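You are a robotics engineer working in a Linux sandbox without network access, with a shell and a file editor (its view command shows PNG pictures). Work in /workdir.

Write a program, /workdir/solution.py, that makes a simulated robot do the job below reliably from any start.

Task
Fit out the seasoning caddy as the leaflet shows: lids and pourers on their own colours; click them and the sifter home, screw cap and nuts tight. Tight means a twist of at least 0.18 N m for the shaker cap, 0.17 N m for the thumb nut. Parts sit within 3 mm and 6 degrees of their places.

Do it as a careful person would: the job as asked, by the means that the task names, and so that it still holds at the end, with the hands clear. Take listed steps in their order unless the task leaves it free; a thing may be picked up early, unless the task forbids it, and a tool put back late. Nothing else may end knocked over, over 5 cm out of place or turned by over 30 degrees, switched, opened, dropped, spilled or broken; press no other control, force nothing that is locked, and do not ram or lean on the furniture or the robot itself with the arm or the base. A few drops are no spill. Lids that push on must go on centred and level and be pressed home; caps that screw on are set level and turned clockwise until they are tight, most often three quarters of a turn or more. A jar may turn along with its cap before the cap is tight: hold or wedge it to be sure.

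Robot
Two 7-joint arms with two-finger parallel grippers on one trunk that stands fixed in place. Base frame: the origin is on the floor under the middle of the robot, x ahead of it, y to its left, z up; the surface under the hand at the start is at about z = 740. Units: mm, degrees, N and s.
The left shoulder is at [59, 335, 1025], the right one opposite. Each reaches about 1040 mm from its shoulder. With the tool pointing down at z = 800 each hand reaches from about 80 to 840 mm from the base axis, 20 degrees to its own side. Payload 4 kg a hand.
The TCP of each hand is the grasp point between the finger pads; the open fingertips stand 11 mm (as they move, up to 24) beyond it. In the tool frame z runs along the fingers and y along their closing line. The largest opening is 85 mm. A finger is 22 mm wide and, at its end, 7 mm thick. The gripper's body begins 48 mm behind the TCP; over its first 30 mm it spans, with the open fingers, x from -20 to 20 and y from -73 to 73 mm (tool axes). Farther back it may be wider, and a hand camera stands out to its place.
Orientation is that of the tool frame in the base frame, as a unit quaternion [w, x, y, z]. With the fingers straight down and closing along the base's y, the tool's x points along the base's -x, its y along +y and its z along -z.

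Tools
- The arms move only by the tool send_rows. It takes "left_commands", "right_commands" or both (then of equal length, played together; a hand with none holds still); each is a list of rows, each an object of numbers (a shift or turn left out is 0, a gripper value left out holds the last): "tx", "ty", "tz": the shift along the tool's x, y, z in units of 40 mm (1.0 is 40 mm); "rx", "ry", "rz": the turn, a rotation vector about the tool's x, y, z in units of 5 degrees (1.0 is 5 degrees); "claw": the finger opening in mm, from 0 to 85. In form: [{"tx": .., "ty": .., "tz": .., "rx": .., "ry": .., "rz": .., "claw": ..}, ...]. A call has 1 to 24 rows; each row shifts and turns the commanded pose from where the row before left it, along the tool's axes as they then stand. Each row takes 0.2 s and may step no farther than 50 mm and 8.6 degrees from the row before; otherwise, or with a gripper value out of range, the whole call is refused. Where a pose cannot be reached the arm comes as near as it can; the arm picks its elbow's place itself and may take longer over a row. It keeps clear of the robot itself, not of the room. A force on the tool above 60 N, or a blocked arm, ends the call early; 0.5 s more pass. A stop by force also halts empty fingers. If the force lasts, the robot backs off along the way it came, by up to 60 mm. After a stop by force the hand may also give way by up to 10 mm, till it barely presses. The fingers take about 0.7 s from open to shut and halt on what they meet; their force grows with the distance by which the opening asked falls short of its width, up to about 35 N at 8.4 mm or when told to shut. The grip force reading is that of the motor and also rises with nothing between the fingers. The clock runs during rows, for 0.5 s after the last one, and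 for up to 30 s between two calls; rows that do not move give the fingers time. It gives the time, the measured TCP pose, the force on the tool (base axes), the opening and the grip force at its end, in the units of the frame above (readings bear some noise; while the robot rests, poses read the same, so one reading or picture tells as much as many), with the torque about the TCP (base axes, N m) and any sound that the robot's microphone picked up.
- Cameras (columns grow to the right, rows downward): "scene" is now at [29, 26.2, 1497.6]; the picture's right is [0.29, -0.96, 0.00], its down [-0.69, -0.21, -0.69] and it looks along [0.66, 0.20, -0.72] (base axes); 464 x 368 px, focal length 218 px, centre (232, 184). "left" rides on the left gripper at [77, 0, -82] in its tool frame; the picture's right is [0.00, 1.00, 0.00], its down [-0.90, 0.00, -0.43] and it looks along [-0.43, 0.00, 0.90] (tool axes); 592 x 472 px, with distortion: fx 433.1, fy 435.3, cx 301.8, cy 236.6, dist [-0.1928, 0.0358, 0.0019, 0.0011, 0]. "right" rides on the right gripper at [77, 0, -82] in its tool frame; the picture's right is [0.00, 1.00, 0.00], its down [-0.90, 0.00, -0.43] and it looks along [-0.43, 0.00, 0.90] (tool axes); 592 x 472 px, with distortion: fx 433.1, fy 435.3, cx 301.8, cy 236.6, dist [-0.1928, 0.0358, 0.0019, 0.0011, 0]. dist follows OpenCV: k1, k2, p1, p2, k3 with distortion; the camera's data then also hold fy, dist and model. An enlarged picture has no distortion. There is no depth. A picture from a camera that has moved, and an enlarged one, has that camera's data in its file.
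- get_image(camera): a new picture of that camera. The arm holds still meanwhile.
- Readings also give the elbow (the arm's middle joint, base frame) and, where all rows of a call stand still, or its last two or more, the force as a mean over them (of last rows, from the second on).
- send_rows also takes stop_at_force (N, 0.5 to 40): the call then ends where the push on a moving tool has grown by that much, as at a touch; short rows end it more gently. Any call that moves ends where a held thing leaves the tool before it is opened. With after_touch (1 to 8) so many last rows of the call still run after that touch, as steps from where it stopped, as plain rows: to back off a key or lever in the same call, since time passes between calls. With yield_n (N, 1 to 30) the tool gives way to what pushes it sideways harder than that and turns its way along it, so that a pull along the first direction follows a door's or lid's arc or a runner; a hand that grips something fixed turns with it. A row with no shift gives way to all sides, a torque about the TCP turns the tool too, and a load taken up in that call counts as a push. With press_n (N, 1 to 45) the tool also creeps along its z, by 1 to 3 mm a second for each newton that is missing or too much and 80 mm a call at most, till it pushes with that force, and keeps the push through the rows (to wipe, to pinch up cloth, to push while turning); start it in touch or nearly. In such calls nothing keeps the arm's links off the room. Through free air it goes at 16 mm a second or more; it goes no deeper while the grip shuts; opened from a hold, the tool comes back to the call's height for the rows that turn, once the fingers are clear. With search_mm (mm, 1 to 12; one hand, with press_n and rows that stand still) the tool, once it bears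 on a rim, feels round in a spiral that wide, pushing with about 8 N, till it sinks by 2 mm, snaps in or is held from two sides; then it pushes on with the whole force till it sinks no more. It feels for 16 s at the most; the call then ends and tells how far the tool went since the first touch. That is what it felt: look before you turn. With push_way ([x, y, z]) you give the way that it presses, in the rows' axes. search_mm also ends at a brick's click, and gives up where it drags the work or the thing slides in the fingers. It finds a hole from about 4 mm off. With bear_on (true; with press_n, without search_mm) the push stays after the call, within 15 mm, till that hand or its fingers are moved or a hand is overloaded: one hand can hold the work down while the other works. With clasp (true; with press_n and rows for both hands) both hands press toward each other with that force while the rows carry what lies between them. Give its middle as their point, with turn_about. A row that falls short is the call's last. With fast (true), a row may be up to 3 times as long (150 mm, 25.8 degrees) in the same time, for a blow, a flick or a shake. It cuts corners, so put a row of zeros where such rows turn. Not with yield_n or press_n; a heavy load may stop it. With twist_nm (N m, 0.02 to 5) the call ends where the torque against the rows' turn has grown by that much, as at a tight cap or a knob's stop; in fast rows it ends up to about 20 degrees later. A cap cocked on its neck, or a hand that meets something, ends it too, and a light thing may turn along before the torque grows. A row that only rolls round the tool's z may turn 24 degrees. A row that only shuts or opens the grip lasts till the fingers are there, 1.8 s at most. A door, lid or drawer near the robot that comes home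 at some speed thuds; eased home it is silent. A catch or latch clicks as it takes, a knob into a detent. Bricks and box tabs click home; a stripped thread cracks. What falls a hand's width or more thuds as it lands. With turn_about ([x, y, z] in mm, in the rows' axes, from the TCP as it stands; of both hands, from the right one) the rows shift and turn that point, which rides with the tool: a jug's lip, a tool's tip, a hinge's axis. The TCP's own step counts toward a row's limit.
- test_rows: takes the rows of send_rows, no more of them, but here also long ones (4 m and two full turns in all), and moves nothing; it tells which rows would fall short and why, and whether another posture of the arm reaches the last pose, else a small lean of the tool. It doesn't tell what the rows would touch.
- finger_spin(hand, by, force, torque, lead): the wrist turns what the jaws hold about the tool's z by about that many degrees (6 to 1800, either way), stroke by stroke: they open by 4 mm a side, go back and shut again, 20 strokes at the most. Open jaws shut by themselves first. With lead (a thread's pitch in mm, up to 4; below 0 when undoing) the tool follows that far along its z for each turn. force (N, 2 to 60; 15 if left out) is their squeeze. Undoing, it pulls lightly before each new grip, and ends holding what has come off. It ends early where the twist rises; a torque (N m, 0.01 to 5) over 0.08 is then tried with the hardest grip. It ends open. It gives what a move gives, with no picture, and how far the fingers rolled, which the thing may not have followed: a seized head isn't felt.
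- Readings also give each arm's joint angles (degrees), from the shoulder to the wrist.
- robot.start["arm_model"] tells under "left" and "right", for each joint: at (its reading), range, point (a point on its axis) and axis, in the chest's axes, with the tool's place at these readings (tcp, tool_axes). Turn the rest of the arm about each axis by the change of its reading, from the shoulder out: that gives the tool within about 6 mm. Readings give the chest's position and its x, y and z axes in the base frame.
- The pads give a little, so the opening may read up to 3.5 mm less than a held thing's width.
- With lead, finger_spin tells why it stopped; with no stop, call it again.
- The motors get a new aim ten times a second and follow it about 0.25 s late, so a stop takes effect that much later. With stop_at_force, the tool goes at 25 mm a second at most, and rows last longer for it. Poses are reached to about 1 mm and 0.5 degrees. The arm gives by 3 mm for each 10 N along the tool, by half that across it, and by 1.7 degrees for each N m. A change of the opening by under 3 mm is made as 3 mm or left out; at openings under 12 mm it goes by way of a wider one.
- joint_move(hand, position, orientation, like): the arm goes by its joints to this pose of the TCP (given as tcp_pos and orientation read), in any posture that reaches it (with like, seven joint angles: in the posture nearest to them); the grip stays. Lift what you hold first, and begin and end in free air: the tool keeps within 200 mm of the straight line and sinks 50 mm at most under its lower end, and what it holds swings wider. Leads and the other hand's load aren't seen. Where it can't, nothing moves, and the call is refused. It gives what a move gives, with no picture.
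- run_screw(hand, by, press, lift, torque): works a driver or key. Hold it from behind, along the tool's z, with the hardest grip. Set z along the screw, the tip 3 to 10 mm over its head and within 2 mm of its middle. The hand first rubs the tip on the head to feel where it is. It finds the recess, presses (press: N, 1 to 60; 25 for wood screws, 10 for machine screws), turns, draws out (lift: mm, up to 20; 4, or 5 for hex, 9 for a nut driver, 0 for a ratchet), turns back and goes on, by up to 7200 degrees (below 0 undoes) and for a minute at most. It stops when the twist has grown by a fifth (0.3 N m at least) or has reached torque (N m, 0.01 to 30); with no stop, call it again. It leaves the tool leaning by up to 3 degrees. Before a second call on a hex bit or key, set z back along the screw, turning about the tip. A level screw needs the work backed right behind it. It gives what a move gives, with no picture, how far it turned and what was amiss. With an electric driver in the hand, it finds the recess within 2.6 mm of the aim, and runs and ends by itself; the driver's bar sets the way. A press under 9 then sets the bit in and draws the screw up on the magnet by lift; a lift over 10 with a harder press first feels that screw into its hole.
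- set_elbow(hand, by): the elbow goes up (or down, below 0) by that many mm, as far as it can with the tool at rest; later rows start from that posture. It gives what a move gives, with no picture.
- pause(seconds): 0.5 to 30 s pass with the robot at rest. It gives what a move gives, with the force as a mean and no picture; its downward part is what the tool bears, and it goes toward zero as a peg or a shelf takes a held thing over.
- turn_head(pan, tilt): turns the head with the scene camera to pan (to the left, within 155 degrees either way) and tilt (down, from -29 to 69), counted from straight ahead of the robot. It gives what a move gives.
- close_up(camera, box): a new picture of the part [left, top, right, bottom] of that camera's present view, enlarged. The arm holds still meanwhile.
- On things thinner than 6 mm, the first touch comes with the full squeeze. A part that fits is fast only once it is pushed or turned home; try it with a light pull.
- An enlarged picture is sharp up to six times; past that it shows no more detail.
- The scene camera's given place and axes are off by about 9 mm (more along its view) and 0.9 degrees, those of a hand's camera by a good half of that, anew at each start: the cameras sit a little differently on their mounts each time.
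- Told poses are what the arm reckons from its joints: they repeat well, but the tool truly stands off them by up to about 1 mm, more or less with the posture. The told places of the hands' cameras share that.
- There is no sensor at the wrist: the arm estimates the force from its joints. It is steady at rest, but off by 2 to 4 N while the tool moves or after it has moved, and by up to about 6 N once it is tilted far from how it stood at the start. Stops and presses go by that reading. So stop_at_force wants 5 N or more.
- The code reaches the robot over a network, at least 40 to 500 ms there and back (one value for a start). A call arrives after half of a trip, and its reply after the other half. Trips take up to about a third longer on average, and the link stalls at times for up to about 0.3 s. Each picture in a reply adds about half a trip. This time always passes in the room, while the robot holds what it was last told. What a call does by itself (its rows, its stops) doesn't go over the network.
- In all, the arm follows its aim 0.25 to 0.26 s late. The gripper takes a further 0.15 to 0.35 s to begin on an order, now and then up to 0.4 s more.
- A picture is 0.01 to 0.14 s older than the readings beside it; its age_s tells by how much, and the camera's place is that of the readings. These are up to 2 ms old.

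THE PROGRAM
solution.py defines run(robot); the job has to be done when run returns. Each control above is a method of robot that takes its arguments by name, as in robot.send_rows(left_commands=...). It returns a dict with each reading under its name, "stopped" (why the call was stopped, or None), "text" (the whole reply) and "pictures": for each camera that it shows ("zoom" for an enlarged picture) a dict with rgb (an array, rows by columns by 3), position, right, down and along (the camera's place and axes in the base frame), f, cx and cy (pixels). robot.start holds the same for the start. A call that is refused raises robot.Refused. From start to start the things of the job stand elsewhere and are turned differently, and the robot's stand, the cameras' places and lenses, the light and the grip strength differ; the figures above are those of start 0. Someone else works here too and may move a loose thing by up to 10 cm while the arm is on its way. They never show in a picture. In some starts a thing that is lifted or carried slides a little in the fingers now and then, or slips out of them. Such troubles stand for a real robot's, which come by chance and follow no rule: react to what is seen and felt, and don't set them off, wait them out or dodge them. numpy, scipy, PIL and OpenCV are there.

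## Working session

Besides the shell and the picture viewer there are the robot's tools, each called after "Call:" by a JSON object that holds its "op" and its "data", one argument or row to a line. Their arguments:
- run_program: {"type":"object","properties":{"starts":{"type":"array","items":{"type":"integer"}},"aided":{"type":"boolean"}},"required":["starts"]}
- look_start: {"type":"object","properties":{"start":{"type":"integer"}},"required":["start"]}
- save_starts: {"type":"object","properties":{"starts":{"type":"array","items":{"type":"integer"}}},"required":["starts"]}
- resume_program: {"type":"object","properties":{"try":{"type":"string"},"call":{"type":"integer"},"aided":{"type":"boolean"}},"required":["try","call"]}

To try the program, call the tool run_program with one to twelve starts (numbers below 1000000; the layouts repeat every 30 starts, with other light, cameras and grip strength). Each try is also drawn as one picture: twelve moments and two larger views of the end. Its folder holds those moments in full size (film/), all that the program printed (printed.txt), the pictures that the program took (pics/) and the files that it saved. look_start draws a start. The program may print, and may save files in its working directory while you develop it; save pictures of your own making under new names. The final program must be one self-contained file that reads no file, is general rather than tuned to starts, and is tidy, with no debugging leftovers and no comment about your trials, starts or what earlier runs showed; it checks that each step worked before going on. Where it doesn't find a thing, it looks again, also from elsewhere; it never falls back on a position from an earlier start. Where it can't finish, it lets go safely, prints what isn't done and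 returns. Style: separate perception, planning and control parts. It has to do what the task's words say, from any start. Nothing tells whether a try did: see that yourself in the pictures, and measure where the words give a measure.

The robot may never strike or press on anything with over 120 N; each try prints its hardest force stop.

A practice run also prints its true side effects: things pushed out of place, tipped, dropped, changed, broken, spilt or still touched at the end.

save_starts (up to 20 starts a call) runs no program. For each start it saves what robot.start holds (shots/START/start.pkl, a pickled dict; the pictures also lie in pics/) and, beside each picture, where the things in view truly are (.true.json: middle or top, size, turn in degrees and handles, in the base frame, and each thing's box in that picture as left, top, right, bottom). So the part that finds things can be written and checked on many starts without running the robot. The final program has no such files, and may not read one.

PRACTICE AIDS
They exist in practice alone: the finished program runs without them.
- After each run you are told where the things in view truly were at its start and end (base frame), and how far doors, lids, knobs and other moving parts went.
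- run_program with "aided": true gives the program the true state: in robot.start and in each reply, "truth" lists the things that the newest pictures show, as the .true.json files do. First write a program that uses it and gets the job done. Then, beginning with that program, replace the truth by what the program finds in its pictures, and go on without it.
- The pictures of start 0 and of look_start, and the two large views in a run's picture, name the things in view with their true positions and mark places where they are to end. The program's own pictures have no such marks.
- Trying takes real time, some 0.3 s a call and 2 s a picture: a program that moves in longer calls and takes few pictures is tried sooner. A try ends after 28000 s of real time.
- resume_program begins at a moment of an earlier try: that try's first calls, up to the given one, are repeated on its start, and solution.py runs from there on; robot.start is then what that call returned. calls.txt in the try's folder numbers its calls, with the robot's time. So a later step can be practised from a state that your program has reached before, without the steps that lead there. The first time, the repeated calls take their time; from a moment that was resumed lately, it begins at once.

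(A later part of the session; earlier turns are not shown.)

```bash
cd /workdir; cat src/f_job.py
```

```text
# ====================================================================== the job: getting about, finding, carrying

LOOKOUTS = {'left': [(680, 200), (560, 500), (720, 500)], 'right': [(780, -130), (560, -130)]}
MORE_LOOKOUTS = {'left': [(500, 200), (580, 720), (760, 650)], 'right': [(560, -380), (780, -380), (520, 40)]}
PARKED = {'left': (430, 540, 1010), 'right': (430, -400, 1010)}


class Workplace:
    """The two hands and the things on the table: finds the things, picks them up and puts them down."""

    def __init__(self, robot):
        self.link = Link(robot)
        self.hands = {side: Hand(self.link, side) for side in ('left', 'right')}
        self.left, self.right = self.hands.values()
        self.tray, self.handle = Thing('tray', TRAY, 'walnut'), Thing('handle', HANDLE, 'walnut')
        self.long = Thing('long divider', LONG_DIVIDER, 'bamboo')
        self.shorts = [Thing('short divider', SHORT_DIVIDER, 'bamboo') for _ in range(2)]
        self.back_row = [Thing('black cruet', CRUET, 'black'), Thing('green cruet', CRUET, 'green'),
                         Thing('shaker', SHAKER, 'red')]
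        self.stoppers = [Thing('black pourer', POURER, 'black'), Thing('green pourer', POURER, 'green'),
                         Thing('sifter', SIFTER, 'dotted')]
        self.cap = Thing('cap', CAP, 'red')
        self.pots, self.lids = ([Thing(f'{colour} {name}', model, colour) for colour in ('blue', 'pink', 'yellow')]
                                for name, model in (('pot', POT), ('lid', LID)))
        self.nuts = [Thing('thumb nut', NUT, 'brass') for _ in range(2)]
        self.things = [self.tray, self.handle, self.long, *self.shorts, *self.back_row, *self.stoppers, self.cap,
                       *self.pots, *self.lids, *self.nuts]
        self.rack, self.leaflet = Thing('rack', RACK, 'bamboo'), Thing('leaflet', LEAFLET, 'printed')
        self.ground = None

    def known(self, *but):
        """The things whose places are known, but for these and those in the hands."""
        held = [hand.load for hand in self.hands.values()]
        return [thing for thing in [*self.things, self.rack, self.leaflet]
                if thing.pose is not None and not thing.is_lost and thing not in [*but, *held]]

    def obstacles(self, *but):
        return obstacle_points(self.known(*but))

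    # ---------------------------------------------------------------- getting about

    def travel(self, hand, goal, opening=None):
        """Like fly, but the other hand makes room first."""
        other = self.hands[OTHER[hand.side]]
        if other.load is None:
            self.park(other)
        self.fly(hand, goal, opening)

    def fly(self, hand, goal, opening=None):
        """Takes a hand over the things to a pose. A load is kept low, and over free table where that can be."""
        points, bodies = self.obstacles(), hand.bodies(max(hand.opening, opening or 0))
        way = route(hand.side, hand.aim, goal, bodies, points[::2])
        if hand.load:
            track = self.ground.track(*[(pose @ hand.grip)[:2, 3] for pose in (hand.aim, goal)], points[::4])
            low = route(hand.side, hand.aim, goal, bodies, points[::2], track)
            way = low if all(reaches(hand.side, pose) for pose in low) else way
            note('route', way is low, np.array([(pose @ hand.grip)[:3, 3] - Z * TABLE for pose in way[::5]]).round().astype(int).tolist())
        step = 25 if hand.load else 45
        if way[0][2, 3] > hand.aim[2, 3] + 1:
            hand.glide(way[0], step)
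        hand.glide(way[-1], step, via=way[1:-1], claw=opening)
        if np.linalg.norm(hand.pose[:3, 3] - goal[:3, 3]) > 2.5:
            hand.go(goal, step)

    def park(self, hand):
        spot = np.array(PARKED[hand.side], float)
        if np.linalg.norm(hand.pose[:3, 3] - spot) > 20:
            self.fly(hand, frame(spot, pointing(bearing(hand.side, spot) + 180, 10)))

    def look_down(self, hand, spot, height=440):
        self.travel(hand, camera_over(hand.side, spot, height), None if hand.load else 85)
        return hand.look()

    # ---------------------------------------------------------------- finding things

    def survey(self):
        """Finds the tray, sets both cameras right by it, and finds all the parts."""
        view = self.find_tray()
        middle = self.tray.position + Z * WALL
        ahead = bearing('left', middle)
        self.set_camera(self.left, (5, 5, 0.5, 0, 0, 1),
                        [frame(middle + Z * 135, pointing(ahead + yaw)) for yaw in (300, 210, 120, 30)]
                        + [camera_toward(middle, 280, pointing(ahead + 70, -20)), camera_over('left', middle, 330)])
        views = [view] + [self.look_down(self.left, spot) for spot in LOOKOUTS['left'][1:]]
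        view.pose = view.tool @ CAMERA @ offset(self.left.mount)
        self.park(self.left)
        ahead = bearing('right', middle)
        self.set_camera(self.right, (0.7, 0.7, 0.5, 0, 0, 0.1),
                        [camera_toward(middle, 380, pointing(ahead - 35, -15)),
                         camera_toward(middle, 260, pointing(ahead - 150, 35)),
                         camera_toward(middle, 400, pointing(ahead - 180, 50)),
                         camera_toward(middle, 260, pointing(ahead - 205, 40))])
        views += [self.look_down(self.right, spot) for spot in LOOKOUTS['right']]
        identify(views, [thing for thing in self.things if thing.pose is None], self.known())
        self.ground = Ground(self.known())
        for thing in self.things:
            if thing.pose is None:
                self.search(thing)
        self.ground = Ground(self.things)
        self.shorts.sort(key=lambda short: np.linalg.norm(short.position - self.long.position))
        along = np.cross(self.shorts[0].position - self.long.position, Z) @ self.shorts[0].pose[:3, 0]
        self.rack.pose = self.shorts[0].pose @ standing(-Z * RACK_FLOOR, 0 if along > 0 else 180)
        self.leaflet.pose = frame(self.handle.position)

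    def find_tray(self):
        """Returns the view that showed it."""
        for side, spot in self.lookouts():
            view = self.look_down(self.hands[side], spot)
            if identify([view], [self.tray], self.known(self.tray)):
                if not faces_front(view, self.tray.pose):
                    self.tray.pose = self.tray.pose @ standing((0, 0, 0), 180)
                return view
        raise Trouble('the tray was not found')

    def set_camera(self, hand, tray_doubt, poses):
        views, shifts = [], []
        for pose in poses:
            hand.move(pose, 45)
            views.append(hand.look())
            shifts.append(views[-1].tool[:3, 3] - hand.pose[:3, 3])
        hand.camera_shift = hand.camera_shift + np.mean(shifts, axis=0)
        for view in views:
            view.tool = shifted(view.tool, -np.mean(shifts, axis=0))
        pose = shifted(self.tray.pose, Z * (TABLE - self.tray.position[2]))
        for _ in range(3):
            hand.mount, found, support = calibrate(views, pose, tray_doubt, hand.mount)
            pose = found if hand is self.left else pose
        note('camera', hand.side, hand.mount, hand.camera_shift, found[:3, 3], heading(found[:3, 0]), support)
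        if support < 0.5:
            raise Trouble(f'the {hand.side} camera could not be set by the tray')
        self.tray.pose = shifted(pose, Z * (TABLE - pose[2, 3]))

    def lookouts(self, near=None):
        """Places to look down from, each with its hand; from `near` outward, if that is given."""
        spots = [(side, spot) for table in (LOOKOUTS, MORE_LOOKOUTS) for side in table for spot in table[side]]
        if near is None:
            return spots
        return [(nearest_side(near), near[:2]), *sorted(spots, key=lambda item: np.linalg.norm(item[1] - near[:2]))]

    def search(self, thing):
        """Looks for a thing where it was last, then from one lookout after another, and follows up each clue."""
        last, visited, best = None if thing.pose is None else thing.middle, [], (None, 0.18)
        for side, spot in self.lookouts(last):
            view = self.look_down(self.hands[side], spot)
            if last is None and identify([view], [thing], self.known()):
                return
            self.refresh(self.tray, view, 5.0)
            for clue in likely_spots([view], thing, self.known(thing), np.array([*spot, TABLE]) if last is None else last)[:3]:
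                if self.ground.contains(clue, 120) and all(np.linalg.norm(clue - other) > 60 for other in visited):
                    visited.append(clue)
                    best = max(best, self.hunt(thing, clue), key=lambda result: result[1])
                if best[1] > 0.27:
                    break
            if best[1] > 0.27 or len(visited) > 7:
                break
        if best[0] is None:
            raise Trouble(f'the {thing.name} was not found')
        thing.pose, thing.base, thing.is_lost = best[0], best[0][2, 3], False

    def hunt(self, thing, spot):
        """Looks at a spot from several sides. Returns the thing's likeliest pose there, and its merit."""
        hand, views = self.hands[nearest_side(spot)], []
        distance = 270 + np.ptp(thing.model.cloud, axis=0).max() / 3
        for pose in viewpoints(hand.side, spot, distance, self.known(thing)):
            self.travel(hand, pose, 85)
            views.append(hand.look())
        pose, merit = find_anyhow(views, thing, self.known(thing), spot)
        note('hunt', thing.name, spot, len(views), merit, *([] if pose is None else [pose[:3, 3], angle_between(pose[:3, 2], Z)]), truth_near(thing))
        return pose, merit

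    def refresh(self, thing, view, doubt=3.0, least=0.35):
        """Measures anew where a resting thing is. Returns whether the view shows it there."""
        others = self.known(thing)
        for hand in self.hands.values():
            if hand.load not in (None, thing):
                hand.load.pose = hand.pose @ hand.grip
                others.append(hand.load)
        pose, support = remeasure(thing, view, doubt, others)
        note('refresh', thing.name, pose[:3, 3] - thing.position, heading((pose @ inverse(thing.pose))[:3, 0]), support)
        if support < (0.5 if thing is self.tray else least):
            return False
        thing.move_to(pose)
        return True

    def check_tray(self):
        """Measures the tray from above, with a hand that holds something if there is one. Returns the view."""
        hand = self.right if self.right.load else self.left
        view = self.look_down(hand, self.tray.position, 400 if hand.load else 320)
        if not self.refresh(self.tray, view, 5.0) and not self.refresh(self.tray, view, 12.0):
            for pose in tray_guesses(view, self.tray):
                self.tray.move_to(pose)
                if self.refresh(self.tray, view, 5.0):
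                    return self.look_down(hand, self.tray.position, 400 if hand.load else 320)
            raise Trouble('the tray is not where it was')
        return view

    # ---------------------------------------------------------------- taking and bringing

    def take(self, thing, goal, sides, leans):
        """Grips a thing in a way that suits its goal. Returns the hand and the goal, turned as planned."""
        for _ in range(8):
            was_sought = thing.is_lost
            if thing.is_lost:
                self.search(thing)
            plan = thing.is_upright and plan_transfer(thing, goal, self.obstacles(thing, self.leaflet), sides, leans)
            if not plan:
                self.rescue(thing)
            elif self.pick(thing, plan[0], was_sought):
                return self.hands[plan[0].side], plan[1]
        raise Trouble(f'the {thing.name} could not be gripped')

    def pick(self, thing, grasp, is_sure):
        """Comes to a thing, looks at it once more, grips and lifts it. Returns whether that worked."""
        hand, before, others = self.hands[grasp.side], thing.position, self.known(thing)
        note('pick', thing.name, grasp.side, grasp.width, coordinates(grasp.side, thing.pose @ grasp.pose))
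        self.travel(hand, backed_off(thing.pose @ grasp.pose, 80), grasp.opening)
        view = hand.look()
        is_seen = thing.is_upright and identify([view], [thing], others, before, 25) or self.refresh(thing, view, 2.5)
        thing.is_lost = not (is_seen or is_sure)
        if thing.is_lost or np.linalg.norm(thing.position - before) > 6:
            return False
        tool = thing.pose @ grasp.pose
        hand.go(backed_off(tool, 45))
        if not hand.move(tool, 6, stop_at_force=10) or np.linalg.norm(hand.pose[:3, 3] - tool[:3, 3]) < 3:
            hand.claw(0)
            note('grip', hand.opening, hand.read('grip_force'))
            if hand.holds(grasp):
                view = hand.look()
                self.refresh(thing, view, 1.5, 0.45)
                hand.take_on(thing, grasp, inverse(view.tool) @ thing.pose, thing.pose)
                note('held', (hand.grip @ grasp.pose)[:3, 3])
                hand.go(shifted(hand.aim, Z * 25), 8)
                return True
            hand.claw(grasp.opening)
        hand.move(backed_off(tool, 80), 15)
        thing.is_lost = True
        return False

    def bring(self, hand, goal, target, entry):
        """Carries the held thing to `entry` mm over its goal, which rides with the target. Returns the goal."""
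        local = inverse(target.pose) @ goal
        for is_last in (False, True):
            outlook = shifted(backed_off(target.pose @ local @ inverse(hand.grip), 60 + entry / 2), Z * entry / 2)
            lift = max(lift_needed(boxes, outlook @ at, self.obstacles(), 4) for boxes, at in hand.bodies(hand.opening))
            self.travel(hand, shifted(outlook, Z * max(lift, 0)))
            hand.check_load()
            if self.refresh(target, hand.look(), 4.0 if target is self.tray else 2.0, 0.3) or is_last:
                break
            self.refresh(target, self.check_tray())
        goal = target.pose @ local
        over = shifted(goal, Z * entry) @ inverse(hand.grip)
        hand.go(shifted(over, Z * max(0, hand.aim[2, 3] - over[2, 3])), 15)
        hand.go(over, 10)
        for _ in range(3):
            miss = inverse(goal) @ hand.pose @ hand.grip
            note('miss', miss[:3, 3] - Z * entry, rotation_vector(miss[:3, :3]))
            if np.linalg.norm(miss[:2, 3]) < 0.8 and np.linalg.norm(rotation_vector(miss[:3, :3])) < 0.8:
                break
            hand.go(shifted(over, Z * 4), 4)
            hand.go(over, 2)
        return goal

    def lower(self, hand, goal, slack=3.5, depth=1.5):
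        """Lowers the held thing till it rests, no more than `slack` over its goal. Returns its pose."""
        seat = goal @ inverse(hand.grip)
        if not hand.move(shifted(seat, Z * 5), 5, touching=True, stop_at_force=10):
            hand.move(hand.pressing(seat, depth), 1.5, touching=True, stop_at_force=10)
        height = (hand.pose @ hand.grip)[2, 3] - goal[2, 3]
< truncated lines 269-379 >
...lick_on, jar) for stopper, jar in zip(self.stoppers, self.back_row)),
                (self.cap, self.screw_cap, self.back_row[2]),
                *((pot, self.stand_jar, cells[pot]) for pot in self.pots),
                *((lid, self.click_on, pot) for lid, pot in zip(self.lids, self.pots)),
                (self.handle, self.fit_handle, frame(Z * WALL)),
                *((nut, self.screw_nut, end) for nut, end in zip(self.nuts, (-1, 1)))]

    def carry_out(self, thing, step, where):
        """Does a step. After a setback it draws back, takes stock and tries again."""
        for attempt in range(7):
            try:
                if attempt:
                    self.let_go()
                    self.check_tray()
                return step(thing, where)
            except Trouble as trouble:
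                note('TROUBLE', trouble)
                print(f'Setback with the {thing.name}: {trouble}.')
        raise Trouble(f'the {thing.name} could not be fitted')

    def leave(self):
        """Puts down what is still held, and takes both hands clear."""
        self.let_go()
        for hand in self.hands.values():
            self.park(hand)

    # ---------------------------------------------------------------- dividers and jars

    def side_view(self, point, way, lean, distance):
        """A picture by the right hand of what the left one holds, laid onto the tray that it shows as well."""
        axes = pointing(heading(self.tray.pose[:3, 1]) + way + 180, lean)
        if np.linalg.norm(self.right.aim - camera_toward(point, distance, axes)) > 10:
            self.right.move(camera_toward(point, distance, axes), 45, claw=85)
        view = self.right.look()
        self.left.check_load()
        self.left.load.pose = self.left.pose @ self.left.grip
        seen, support = fit_pose(TRAY, self.tray.pose, [view], (2.5, 2.5, 2, 0.3, 0.3, 0.4), [*self.known(self.tray), self.left.load])
        note('side view', seen[:3, 3] - self.tray.position, support)
        view.move_by(self.tray.pose @ inverse(seen))
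        return view

    def fit_divider(self, divider, place):
        """One end goes in first and feels for its wall, so that the other is sure to clear its own."""
        hand, goal = self.take(divider, self.tray.pose @ place, ['left'], (0, 10, 20))
        goal = self.bring(hand, goal, self.tray, 64)
        lookout = goal[:3, 3] + Z * 45, 45, 70, 300
        seen, support = divider_seen(self.side_view(*lookout), divider, hand.pose @ hand.grip, self.known(), (0, 8, 16))
        slide = inverse(divider.pose) @ seen
        if support < 0.35 or slide[2, 3] < -8:
            raise Trouble('it has slid in the fingers')
        hand.grip = hand.grip @ frame(slide[:3, 3] * (1, 0, 1), rotation(rotation_vector(slide[:3, :3]) * Y))
        slant = np.degrees(5 / divider.model.cloud[:, 0].max())
        for along, height, tip, step in ((-2.5, 48, slant, 4), (-2.5, 27, slant, 1.5), (1.8, 27, slant, 1),
                                         (2.3, 22.5, 0, 1.5), (1.9, 3, 0, 2), (1.9, -0.5, 0, 1)):
            stopped = hand.move(goal @ frame((along, 0, height), rotation(Y * tip)) @ inverse(hand.grip), step, 1.0,
                                touching=True, stop_at_force=10)
            reached = (inverse(goal) @ hand.pose @ hand.grip)[:3, 3]
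            note('slide to', along, height, reached, hand.read('force'))
            if reached[2] > max(height + 2.5, 6) or stopped and height > 3:
                raise Trouble('it did not go into its slot')
        seen, support = divider_seen(self.side_view(*lookout), divider, goal, self.known(), (0, -8, -16))
        if support < 0.3 or apply(seen, divider.model.patch)[:, 2].max() > goal[2, 3] + DIVIDER_HEIGHT + 8:
            raise Trouble('it does not sit in its slot')
        self.release(hand, goal)
        divider.mount_on(self.tray)
        self.check_tray()

    def stand_jar(self, jar, place):
        hand, goal = self.take(jar, self.tray.pose @ place, ['right', 'left'], range(0, 55, 5))
        goal = self.bring(hand, goal, self.tray, 52)
        self.lower(hand, goal, 8, 2.5)
        self.release(hand, goal)
        jar.is_lost = not self.refresh(jar, hand.look(), 2.0, 0.22)
        if jar.is_lost:
            raise Trouble('it does not stand in its cell')
        jar.mount_on(self.tray)

    def measure_jars(self):
        """Returns how far each jar in the tray is from the middle of its cell, in the base frame."""
        view, misses = self.check_tray(), {}
        for jar, cell in self.cells().items():
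            if jar.carrier and self.refresh(jar, view, 2.5, 0.3):
                misses[jar] = (jar.position - apply(self.tray.pose, cell[:3, 3])) * (1, 1, 0)
        note('jars', *[miss[:2] for miss in misses.values()])
        return misses

    def centre_jars(self):
        """Slides each closed jar that stands off its place there, by its closure."""
        hand = self.left
        for _ in range(3):
            astray = {jar: miss for jar, miss in self.measure_jars().items() if jar.riders and np.linalg.norm(miss) > 1.8}
            for jar, miss in astray.items():
                closure = jar.riders[-1]
                width, height = GRIPS[closure.model]
                grip = plan_upright(closure.position + Z * (height + fingertip(width)), width + 12, self.obstacles(jar, *jar.riders))
                self.travel(hand, backed_off(grip, 40), width + 12)
                hand.go(grip, 6, stop_at_force=10)
                hand.claw(0)
                hand.move(shifted(grip, -miss), 1, touching=True)
                hand.claw(width + 12)
                hand.go(backed_off(hand.aim, 40), 10)
                jar.move_to(shifted(jar.pose, -miss))
            if not astray:
                return

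    # ---------------------------------------------------------------- closures

    def set_on(self, closure, jar, height, entry):
        """Lays a closure loosely on its jar, where it rests at about that height."""
        hand, goal = self.take(closure, frame(jar.position + Z * height), ['left', 'right'], range(0, 45, 5))
        goal = self.bring(hand, goal, jar, entry)
        self.lower(hand, goal)
        self.release(hand, goal)
        closure.mount_on(jar)

    def confirm_on(self, closure, view):
        """Measures a closure that was laid on, and gives it up for lost if the view doesn't show it there."""
        if not self.refresh(closure, view, 1.5, 0.25):
            closure.unmount()
            closure.is_lost = True
            raise Trouble('it does not lie where it was put')

    def click_on(self, closure, jar):
        """Presses a closure home with the fingertips, till its click is heard."""
        depth, top, opening = {POURER: (8, 20.3, 13), SIFTER: (7, 11.3, 13), LID: (6.7, 25.5, 0)}[closure.model]
        hand, seat = self.left, jar.model.height - depth
        if not closure.carrier:
            self.link.sounds.clear()
            self.set_on(closure, jar, seat + 1.5, depth + 6)
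        touch = plan_upright(closure.position + Z * (top + fingertip(opening)), opening, self.obstacles(closure, jar))
        self.travel(hand, backed_off(touch, 50), 60)
        before = closure.position
        self.confirm_on(closure, hand.look())
        touch = shifted(touch, closure.position - before)
        hand.claw(opening)
        hand.go(backed_off(touch, 5), 10)
        for push in range(4, 30, 4):
            hand.move(hand.pressing(touch, push), 2, touching=True)
            note('press', push, hand.pose[:3, 3] - touch[:3, 3], hand.read('force'))
            if hand.read('force')[2] > (14 if self.has_clicked() else 34):
                break
        hand.move(touch, 3, touching=True)
        hand.go(backed_off(touch, 25), 10)
        hand.claw(60)
        if not self.has_clicked():
            raise Trouble('it did not click home')
        closure.pose = frame(jar.position + Z * seat)

    def has_clicked(self):
        return [sound for sound in self.link.sounds if sound in ('snap', 'pop')][-1:] == ['snap']

    def screw_cap(self, cap, shaker):
        if not cap.carrier:
            self.set_on(cap, shaker, 74.5, 17)
            self.confirm_on(cap, self.look_down(self.left, cap.position, 260))
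            self.run_down(cap)
        self.tighten(cap, shaker)
        self.centre_jars()

    def run_down(self, cap):
        """Spins the cap down its thread; a light push keeps the jar from turning along."""
        hand, yaw = self.left, bearing('left', cap.position) + 300
        for _ in range(3):
            grip = frame(cap.position + Z * (10 + fingertip(51.4)), pointing(yaw))
            self.travel(hand, backed_off(grip, 30), 64)
            hand.go(grip, 8, stop_at_force=12)
            hand.claw(0)
            hand.move(hand.pressing(grip, 9), 3, touching=True)
            end = shifted(turned(grip, -Z * 250, grip[:3, 3]), -Z * 250 / 360 * 3)
            hand.move(hand.pressing(end, 9), 3, 20, touching=True)
            note('spun', hand.pose[:3, 3] - grip[:3, 3], hand.read('force'))
            hand.move(end, 3, touching=True)
            hand.claw(64)
            cap.pose = shifted(cap.pose, -Z * 2)
            hand.go(backed_off(end, 30), 10)

    def tighten(self, cap, shaker):
        """The right hand holds the jar and feels the twist, while the left one turns till its fingers slip."""
        left, right = self.left, self.right
        cap.pose = frame(shaker.position + Z * 68.5)
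        self.measure_jars()
        hold = plan_hold(shaker, self.obstacles(shaker, *shaker.riders))
        if hold is None:
            raise Trouble('there is no way to hold the shaker')
        grip = frame(shaker.position + Z * (81 + fingertip(51.4)), pointing(heading(hold[:3, 2]) + 220))
        self.fly(left, backed_off(grip, 170), 64)
        self.fly(right, backed_off(hold, 70), 66)
        right.go(backed_off(hold, 30), 10)
        right.go(hold, 5, stop_at_force=10)
        right.claw(0)
        left.go(backed_off(grip, 30), 20)
        left.go(grip, 5, stop_at_force=10)
        tight_strokes = 0
        for _ in range(12):
            twist = left.wind_up(shaker.position, 70, 48.5, 64, right)
            note('twist', twist)
            tight_strokes += twist > 0.24
            if tight_strokes == 2:
                break
        left.go(backed_off(left.aim, 170), 20)
        right.claw(66)
        right.go(backed_off(hold, 70), 10)
        if tight_strokes < 2:
            raise Trouble('it did not get tight')

    # ---------------------------------------------------------------- handle and nuts

    def fit_handle(self, handle, place):
        """The hand that holds the handle can't see its feet, so the other one sights them onto the studs."""
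        if not self.left.load:
            self.centre_jars()
        hand, goal = self.take(handle, self.tray.pose @ place, ['left'], (0, 10, 20, 30))
        goal = self.bring(hand, goal, self.tray, 24)
        holes = np.array([X, -X]) * STUD_X
        for _ in range(3):
            self.sight_handle(hand)
            miss = apply(inverse(goal) @ handle.pose, holes) - holes
            note('holes', miss[0], miss[1])
            hand.go(shifted(goal, Z * 22) @ inverse(hand.grip), 4, turn_step=1)
            if np.abs(miss[:, :2]).max() < 2.5:
                break
        self.feel_onto_studs(hand, shifted(goal, Z * 10.5))
        self.lower(hand, goal)
        self.release(hand, goal)
        handle.mount_on(self.tray)

    def feel_onto_studs(self, hand, pose):
        """Rubs the handle's feet lightly over the studs in a spiral, so that each hole drops over its own."""
        tool = pose @ inverse(hand.grip)
        spiral = [shifted(tool, 2.6 * np.sqrt(share) * circle(1, 1260 * share)[0]) for share in np.linspace(0, 1, 43)]
        hand.glide(tool, 1.2, via=spiral, touching=True)
        note('spiral', (hand.pose @ hand.grip - pose)[:3, 3], hand.read('force'))

    def sight_handle(self, holder):
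        """Measures the held handle against the tray, which each of the views shows with it."""
        views = [self.side_view(apply(self.tray.pose, np.array([end * STUD_X, 0, 48])), *lookout)
                 for end, *lookout in ((1, 97, 55, 260), (1, 42, 60, 260), (-1, 32, 70, 330))]
        self.park(self.right)
        self.handle.pose, support = fit_pose(HANDLE, self.handle.pose, views, (2.5, 2.5, 2.5, 1.5, 1.5, 0.7),
                                             self.known(self.tray), self.handle.pose @ frame(Z * 50))
        note('handle support', support)
        holder.grip = inverse(holder.aim) @ self.handle.pose

    def screw_nut(self, nut, end):
        """Spins a nut down with a light squeeze, then winds it up with a firmer one till the fingers slip."""
        hand = self.left
        if not nut.carrier:
            if not hand.load:
                self.check_tray()
            hand, goal = self.take(nut, self.tray.pose @ frame((end * STUD_X, 0, 43)), ['left'], (0, 5, 10, 15))
            goal = self.bring(hand, goal, self.tray, 12)
            self.lower(hand, goal, 3)
            self.release(hand, goal)
            nut.mount_on(self.tray)
        axes = pointing(heading(-end * self.tray.pose[:3, 0]), -10)
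        middle = frame(np.array([*nut.position[:2], TABLE + 46]) - axes[:, 2] * fingertip(24.4), axes)
        self.travel(hand, backed_off(middle, 60), 32)
        self.confirm_on(nut, hand.look())
        hand.go(middle, 6, stop_at_force=10)
        tight_strokes = 0
        for strokes in (10, 10, 10, 3, 1, 1, 3, 3, 3, 3):
            hand.go(turned(middle, Z * 40, nut.position), 4)
            for _ in range(strokes):
                hand.ratchet(nut.position, 80, 22.0, 31.0)
            nut.pose = shifted(nut.pose, -Z * min(strokes * 0.2, nut.position[2] - TABLE - WALL - 3))
            seen, support = fit_pose(NUT, nut.pose, [hand.look()], (0.3, 0.3, 2, 0, 0, 0))
            note('nut', seen[:3, 3] - self.tray.position, support, hand.read('force'), truth_of('caddy'))
            if seen[2, 3] < TABLE + WALL + 5.5 and nut.position[2] < TABLE + WALL + 3.1:
                hand.go(turned(middle, Z * 10, nut.position), 4)
                tight_strokes += hand.wind_up(nut.position, 21, 0, 31, hand) > 0.2
            if tight_strokes == 2:
                hand.go(backed_off(hand.aim, 80), 10)
                return
        raise Trouble('it did not get tight')


def run(robot):
    job, done = Job(robot), 0
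    try:
        job.survey()
        for thing, step, where in job.steps():
            checkpoint(job, thing)
            job.carry_out(thing, step, where)
            done += 1
        checkpoint(job, None)
        job.centre_jars()
        print('The caddy is fitted out.')
    except Trouble as trouble:
        print(f'Stopped: {trouble}. Not done:', ', '.join(step[0].name for step in job.steps()[done:]) or 'the last check')
    try:
        job.leave()
    except Trouble as trouble:
        print(f'The hands are not clear: {trouble}.')
```

```bash
cd /workdir; sed -n 266,382p src/f_job.py
```

```text
        if not hand.move(shifted(seat, Z * 5), 5, touching=True, stop_at_force=10):
            hand.move(hand.pressing(seat, depth), 1.5, touching=True, stop_at_force=10)
        height = (hand.pose @ hand.grip)[2, 3] - goal[2, 3]
        note('down', (hand.pose @ hand.grip - goal)[:3, 3], hand.read('force'))
        hand.check_load()
        if height > slack:
            raise Trouble(f'the {hand.load.name} did not go down')
        return shifted(goal, Z * height)

    def release(self, hand, pose):
        """Opens the fingers and draws the hand back to where it sees the thing."""
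        hand.claw(min(hand.grasp.opening, hand.grasp.width + 10))
        hand.load.pose, hand.load.base, hand.load = pose, pose[2, 3], None
        hand.move(backed_off(hand.aim, 30), 8)
        hand.move(backed_off(hand.aim, 50), 25)

    def put_down(self, hand, pose):
        self.travel(hand, shifted(pose, Z * 25) @ inverse(hand.grip))
        self.lower(hand, pose, 99, 5)
        self.release(hand, pose)

    # ---------------------------------------------------------------- things that have fallen

    def rescue(self, thing):
        """Stands a thing up on free table, or comes a step closer to that."""
        for hand in self.hands.values():
            self.park(hand)
        for play, spared in ((14, ()), (7, (self.leaflet,))):
            planner = RescuePlanner(thing, self.obstacles(thing, *spared), self.ground, play)
            plan = next((plan for plan in planner.plans() if self.is_in_reach(thing, plan)), None)
            if plan:
                note('rescue', thing.name, play, plan.rest[:3, 3], plan.rest[2, 2], plan.meeting is not None)
                hand = self.hands[plan.pick.side]
                if self.pick(thing, plan.pick, True):
                    self.put_down(self.hand_over(hand, plan) if plan.taker else hand, plan.rest)
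                return
            neighbour = self.in_the_way_of(thing)
            if neighbour:
                self.rescue(neighbour)
                return
        raise Trouble(f'there is no way to grip the {thing.name}')

    def in_the_way_of(self, thing):
        """The nearest loose part that stands close by a fallen one, if any."""
        surface = KDTree(obstacle_points([thing]))
        gaps = {other: surface.query(obstacle_points([other]))[0].min() for other in self.known(thing)
                if other in self.things[1:] and other.is_upright and not other.carrier and not thing.is_upright}
        return min((other for other in gaps if gaps[other] < 25), key=gaps.get, default=None)

    def is_in_reach(self, thing, plan):
        moves = [(plan.pick, thing.pose, plan.rest)]
        if plan.taker:
            moves = [(plan.pick, thing.pose, plan.meeting), (plan.taker, plan.meeting, plan.rest)]
        for grasp, *poses in moves:
            first, last = (pose @ grasp.pose for pose in poses)
            if not self.hands[grasp.side].can_follow([backed_off(first, 80), first, shifted(first, Z * 60),
                                                      shifted(last, Z * 60), last, backed_off(last, 80)]):
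                return False
        return True

    def hand_over(self, giver, plan):
        """Passes the held thing to the other hand, and returns that."""
        thing, taker, tool = giver.load, self.hands[plan.taker.side], plan.meeting @ plan.taker.pose
        self.travel(giver, plan.meeting @ inverse(giver.grip))
        self.fly(taker, backed_off(tool, 90), plan.taker.opening)
        taker.go(backed_off(tool, 40), 15)
        taker.go(tool, 6, stop_at_force=12)
        taker.claw(0)
        note('taken over', taker.opening, taker.read('force'), giver.read('force'))
        if not taker.holds(plan.taker):
            raise Trouble(f'the {thing.name} could not be handed over')
        giver.claw(giver.grasp.opening)
        giver.load = None
        taker.take_on(thing, plan.taker, inverse(plan.taker.pose), plan.rest)
        giver.go(backed_off(giver.aim, 90), 10)
        return taker

    def draw_back(self):
        """Takes both hands up and out of the work; a thing that is still held stays in the fingers."""
        for hand in sorted(self.hands.values(), key=lambda hand: hand.load is not None):
            hand.resync()
            if hand.load and not hand.holds(hand.grasp):
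                hand.load.pose, hand.load.is_lost, hand.load = hand.aim @ hand.grip, True, None
            if hand.aim[2, 3] < TABLE + 240:
                if not hand.load:
                    hand.claw(hand.opening + 10)
                hand.move(shifted(hand.aim, Z * 50) if hand.load else backed_off(hand.aim, 70), 8)

    def let_go(self):
        """Puts what is still held back where it was taken from, to be looked for afresh."""
        self.draw_back()
        for hand in self.hands.values():
            if hand.load:
                hand.load.is_lost = True
                self.put_down(hand, hand.origin)


# ====================================================================== the job: the leaflet's steps

class Job(Workplace):
    """Fits out the caddy."""

    def cells(self):
        """Each jar's place in the tray."""
        return {jar: frame((x, y, FLOOR)) for row, y in ((self.back_row, CELL_Y), (self.pots, -CELL_Y))
                for jar, x in zip(row, (-CELL_X, 0, CELL_X))}

    def steps(self):
        """The leaflet's steps in their order, each as the part, what fits it, and where."""
        cells = self.cells()
        return [(self.long, self.fit_divider, standing(Z * FLOOR)),
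                *((short, self.fit_divider, standing((x, 0, FLOOR), 90)) for short, x in zip(self.shorts, (-36, 36))),
                *((jar, self.stand_jar, cells[jar]) for jar in self.back_row),
                *((stopper, self.click_on, jar) for stopper, jar in zip(self.stoppers, self.back_row)),
                (self.cap, self.screw_cap, self.back_row[2]),
                *((pot, self.stand_jar, cells[pot]) for pot in self.pots),
                *((lid, self.click_on, pot) for lid, pot in zip(self.lids, self.pots)),
```

```bash
cd /workdir; cat src/e_ctrl.py; cat dev/hooks.py dev/build.py dev/x10.py
```

```text
# ====================================================================== control

class Trouble(Exception):
    """A step didn't go as planned."""


def rows_along(poses):
    """The rows that lead from the first of the poses through the others."""
    steps = [inverse(a) @ b for a, b in zip(poses, poses[1:])]
    values = [[*(step[:3, 3] / 40), *(rotation_vector(step[:3, :3]) / 5)] for step in steps]
    return [dict(zip(('tx', 'ty', 'tz', 'rx', 'ry', 'rz'), map(float, row))) for row in values]


class Link:
    """Passes calls to the robot, and keeps its latest readings and the sounds that it has heard."""

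    def __init__(self, robot):
        self.robot, self.readings, self.sounds = robot, dict(robot.start), []

    def call(self, control, **arguments):
        try:
            reply = getattr(self.robot, control)(**arguments)
        except self.robot.Refused as refusal:
            raise Trouble(f'the robot refused a call: {refusal}') from refusal
        self.readings.update(reply)
        for row in reply['text'].splitlines():
            if row.startswith('heard'):
                self.sounds += re.findall('snap|pop|crack|thud', row)
        return reply


class Hand:
    """One arm with its gripper and camera. It keeps track of the pose that the arm was last sent to."""

    def __init__(self, link, side):
        self.link, self.side = link, side
        self.aim, self.aim_is_sure = self.pose, True
        self.mount = np.zeros(6)           # how the camera really sits, against CAMERA
        self.camera_shift = np.zeros(3)    # what its given place adds to the arm's readings
        self.load = None                   # the thing in the fingers
        self.grasp = self.grip = None      # how it was taken, and its pose in the tool frame as best known
        self.origin = None                 # a pose that it can be put back in

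    def read(self, name):
        return np.array(self.link.readings[f'{self.side}_{name}'], float)

    @property
    def pose(self):
        return frame(self.read('tcp_pos'), Rotation.from_quat(np.roll(self.read('orientation'), -1)).as_matrix())

    @property
    def opening(self):
        return float(self.read('opening'))

    def holds(self, grasp):
        return abs(self.opening - grasp.width + 0.5) < 3

    def check_load(self):
        if not self.holds(self.grasp):
            raise Trouble(f'the {self.load.name} has left the fingers')

    def take_on(self, thing, grasp, grip, origin):
        self.load, self.grasp, self.grip, self.origin = thing, grasp, grip, origin

    def bodies(self, opening):
        """The hand and its load, each as boxes and their pose in the tool frame."""
        load = [(bounds(self.load.model)[None], self.grip)] if self.load else []
        return [(gripper_model(opening), np.eye(4)), *load]

    def can_follow(self, poses):
        """Asks the robot whether the arm would get through these poses."""
        rows = rows_along([self.aim, *path(self.side, [self.aim, *poses], 160, 40)])
        try:
            return 'every row is in reach' in self.link.call('test_rows', **{f'{self.side}_commands': rows})['text']
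        except Trouble:
            return False

    def send(self, rows, **options):
        """Plays rows, in as many calls as it takes. Returns why they were stopped, if they were."""
        for first in range(0, len(rows), 24):
            reply = self.link.call('send_rows', **{f'{self.side}_commands': rows[first:first + 24]}, **options)
            if reply['stopped']:
                break
        return reply['stopped']

    def move(self, goal, step=40.0, turn_step=8.0, via=(), claw=None, touching=False, **options):
        """Goes to a pose, straight or through others. Returns why the move was stopped, if it was."""
        rows = rows_along([self.aim, *path(self.side, [self.aim, *via, goal], step, turn_step)])
        if claw is not None:
            rows[0]['claw'] = float(claw)
        stopped = self.send(rows, **options)
        error = np.hstack([self.pose[:3, 3] - goal[:3, 3], rotation_vector(self.pose[:3, :3] @ goal[:3, :3].T)])
        if stopped:
            self.resync()
        elif touching:
            self.aim = goal
        else:
            error *= 0.3 if self.aim_is_sure and np.linalg.norm(error) < 2.5 else 1
            self.aim, self.aim_is_sure = frame(goal[:3, 3] + error[:3], rotation(error[3:]) @ goal[:3, :3]), True
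        return stopped

    def resync(self):
        self.aim, self.aim_is_sure = self.pose, False

    def glide(self, goal, step=40.0, **options):
        """A move that nothing may stop."""
        self.complain(self.move(goal, step, **options))

    def complain(self, stopped):
        """Fingers that slip round a cap or nut stop a move as if they had lost a load; that does no harm."""
        if stopped and (self.load or 'left the tool' not in stopped):
            raise Trouble(f'the {self.side} hand was {stopped.split(";")[0]}')

    def go(self, goal, step=40.0, **options):
        """A move through free air, which has to arrive."""
        for _ in range(2):
            self.glide(goal, step, **options)
            if np.linalg.norm(self.pose[:3, 3] - goal[:3, 3]) < 2.5:
                return
        if np.linalg.norm(self.pose[:3, 3] - goal[:3, 3]) > 8:
            raise Trouble(f'the {self.side} hand fell short of its goal')

    def claw(self, opening):
        self.send([{'claw': float(np.clip(opening, 0, 85))}])

    def ratchet(self, axis, angle, shut, opened):
        """One clockwise stroke about the plumb line through `axis`: shut, turn, open and come back."""
        arc = [shifted(turned(self.aim, -Z * angle * k, axis), -Z * k) for k in np.linspace(0, 1, 6)]
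        stopped = self.send([{'claw': shut}, *rows_along(arc), {'claw': opened}, *rows_along(arc[::-1])])
        if stopped:
            self.resync()
            self.complain(stopped)
            self.claw(opened)
            self.go(arc[0], 4)

    def wind_up(self, axis, angle, shut, opened, feeler):
        """A slow clockwise stroke and back, in which the fingers may slip. Returns the twist in its later part.

        feeler: the hand whose torque tells it. Single readings scatter, so several are averaged.
        """
        start, readings = self.aim, []
        for claw, shares in ((shut, np.linspace(0.15, 1, 7)), (opened, np.linspace(0.8, 0, 5))):
            self.claw(claw)
            for share in shares:
                self.glide(turned(start, -Z * angle * share, axis), touching=True)
                readings.append(feeler.twist_about(axis))
            note('  force', self.read('grip_force'), np.array(readings[-len(shares):]))
        return (np.mean(readings[2:7]) - np.mean(readings[7:])) * (1 if feeler is self else -1)

    def pressing(self, touch, depth):
        """The pose to aim at for a push straight down: under load the arm gives way outward, too."""
        inward = unit((SHOULDER[self.side] - touch[:3, 3]) * (1, 1, 0))
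        return shifted(touch, depth * (0.24 * inward - Z))

    def twist_about(self, point):
        """The torque on this hand about the plumb line through a point, in N m."""
        return float((self.read('moment') + np.cross(self.read('tcp_pos') - point, self.read('force')) / 1000)[2])

    def look(self):
        picture = self.link.call('get_image', camera=self.side)['pictures'][self.side]
        return View(picture, shifted(tool_of(picture), -self.camera_shift), self.opening, self.mount)




# ---- dev hooks
import pickle, time, traceback, os
np.set_printoptions(suppress=True, precision=2, linewidth=200)
_log = open('log.txt', 'w'); _n = [0, 0, 0.0]; _t0 = time.time()
def note(*a):
    print('[%d p%d %.0fs]' % (_n[0], _n[1], _n[2]), *[('%.2f' % x if isinstance(x, (float, np.floating)) else x) for x in a], file=_log, flush=True)
class Spy:
    def __init__(s, r): s.r = r; s.start = r.start; s.Refused = r.Refused
    def __getattr__(s, name):
        def call(**k):
            _n[0] += 1; rep = getattr(s.r, name)(**k); _n[2] = rep.get('t', _n[2])
            if name == 'get_image': TRUTH[0] = rep.get('truth')
            extra = [l for l in rep['text'].split('\n') if l and not l.startswith(('t:', 'left_', 'right_', 'chest', 'head', 'left joints', 'right joints', 'stops so far'))]
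            if (extra or rep['stopped']) and name not in ('get_image', 'close_up'): note('  <' + name + '>', rep['stopped'], '|', ' / '.join(extra)[:300])
            return rep
        return call
TRUTH = [None]
def truth_of(*names):
    t = TRUTH[0]
    if t is None: return ''
    t = t.get('things', t) if isinstance(t, dict) else t
    return [(x['name'], x.get('centre'), x.get('yaw'), x.get('tilt')) for x in t if any(n in x['name'] for n in names)]
NAMES={'black cruet':'soy','green cruet':'vinegar','shaker':'chilli shaker','blue pot':'salt pot','pink pot':'sugar pot','yellow pot':'pepper pot'}
def truth_near(thing):
    r = truth_of(NAMES.get(thing.name, thing.name.split()[-1] if thing.model in (POURER, LID, NUT) else thing.name))
    return r and [x[1:] for x in r]
_look = Hand.look
def _saving_look(self, *a, **k):
    v = _look(self, *a, **k); _n[1] += 1
    os.makedirs('v', exist_ok=True)
    cv2.imwrite('v/%03d.png' % _n[1], v.rgb[..., ::-1])
    j = JOB[0]
    pickle.dump(dict(side=self.side, tool=v.tool, opening=v.opening, mount=self.mount, focal=v.focal, centre=v.centre, lens=v.lens,
                     load=self.load and j.things.index(self.load), grip=self.grip, poses=[t.pose for t in j.things], rack=j.rack.pose, lost=[t.is_lost for t in j.things], call=_n[0]), open('v/%03d.pkl' % _n[1], 'wb'))
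    return v
Hand.look = _saving_look
JOB = [None]
_init = Job.__init__
def _job_init(self, robot):
    _init(self, robot); JOB[0] = self
Job.__init__ = _job_init
def checkpoint(job, thing):
    k = [s[0] for s in job.steps()].index(thing) if thing else 19
    note('=========== step', k, thing and thing.name, 'call', _n[0], 'real', round(time.time() - _t0))
    order = lambda l: [job.things.index(t) for t in l]
    pickle.dump(dict(poses=[t.pose for t in job.things + [job.rack, job.leaflet]], ground=job.ground.__dict__, riders=[order(t.riders) for t in job.things], shorts=order(job.shorts), nuts=order(job.nuts), n=list(_n),
                     hands={s: (h.mount, h.camera_shift, h.aim) for s, h in job.hands.items()}), open('cp%d.pkl' % k, 'wb'))
    if k >= STOP: raise SystemExit
def restore(job, path):
    d = pickle.load(open(path, 'rb'))
    for t, p in zip(job.things + [job.rack, job.leaflet], d['poses']): t.pose = p
    for t, r in zip(job.things, d['riders']):
        for i in r: job.things[i].mount_on(t)
    job.ground = Ground(job.things)
    if 'ground' in d: job.ground.__dict__.update(d['ground'])
    job.shorts = [job.things[i] for i in d['shorts']]; job.nuts = [job.things[i] for i in d['nuts']]; _n[:] = d['n']
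    for s, (m, c, a) in d['hands'].items(): job.hands[s].mount, job.hands[s].camera_shift, job.hands[s].aim = m, c, a
_run = run
def run(robot):
    robot = Spy(robot)
    try:
        if RESUME:
            _survey, _steps = Job.survey, Job.steps
            job = Job(robot); restore(job, '/workdir/runs/%s/cp%d.pkl' % RESUME)
            if EXPERIMENT: EXPERIMENT(job, robot)
            else:
                for thing, step, where in job.steps()[RESUME[1]:]:
                    checkpoint(job, thing); job.carry_out(thing, step, where)
                checkpoint(job, None); job.centre_jars(); job.leave()
        elif EXPERIMENT:
            job = Job(robot); job.survey(); checkpoint(job, job.long); EXPERIMENT(job, robot)
        else: _run(robot)
    except SystemExit: pass
    except Exception:
        note(traceback.format_exc()); print(traceback.format_exc().strip().split('\n')[-1][:200])
    note('END real', round(time.time() - _t0))
EXPERIMENT = None
import sys,glob,re
# build.py [stop=N] [resume=run:step] [exp=file] | final
a=dict(x.split('=') if '=' in x else (x,1) for x in sys.argv[1:])
src=''.join(open(f).read() for f in sorted(glob.glob('/workdir/src/[a-f]_*.py')))
if 'final' in a:
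    import ast
    t=ast.parse(src); L=src.split('\n'); drop=set()
    for n in ast.walk(t):
        if isinstance(n,ast.Expr) and isinstance(n.value,ast.Call) and getattr(n.value.func,'id','') in('note','checkpoint'): drop|=set(range(n.lineno-1,n.end_lineno))
    src='\n'.join(l for i,l in enumerate(L) if i not in drop).rstrip()+'\n'
else:
    r=a.get('resume'); src+=open('/workdir/dev/hooks.py').read()
    src+='STOP=%d\nRESUME=%r\n'%(int(a.get('stop',99)),r and (r.split(':')[0],int(r.split(':')[1])))
    if 'exp' in a: src+=open(a['exp']).read()
compile(src,'s','exec'); open('/workdir/solution.py','w').write(src)
_sight = Job.sight_handle; _k = [0]
def _off(self, holder):
    _sight(self, holder)
    if not _k[0]:
        _k[0] = 1; r = np.random.default_rng(int(abs(self.tray.position[0]) * 100)); a = r.uniform(0, 360)
        six = np.array([*(circle(1, a)[0] * 1.2), 0, 0, r.choice([-0.3, 0.3])]); note('INJECT', six)
        holder.grip = holder.grip @ offset(six)
Job.sight_handle = _off
```

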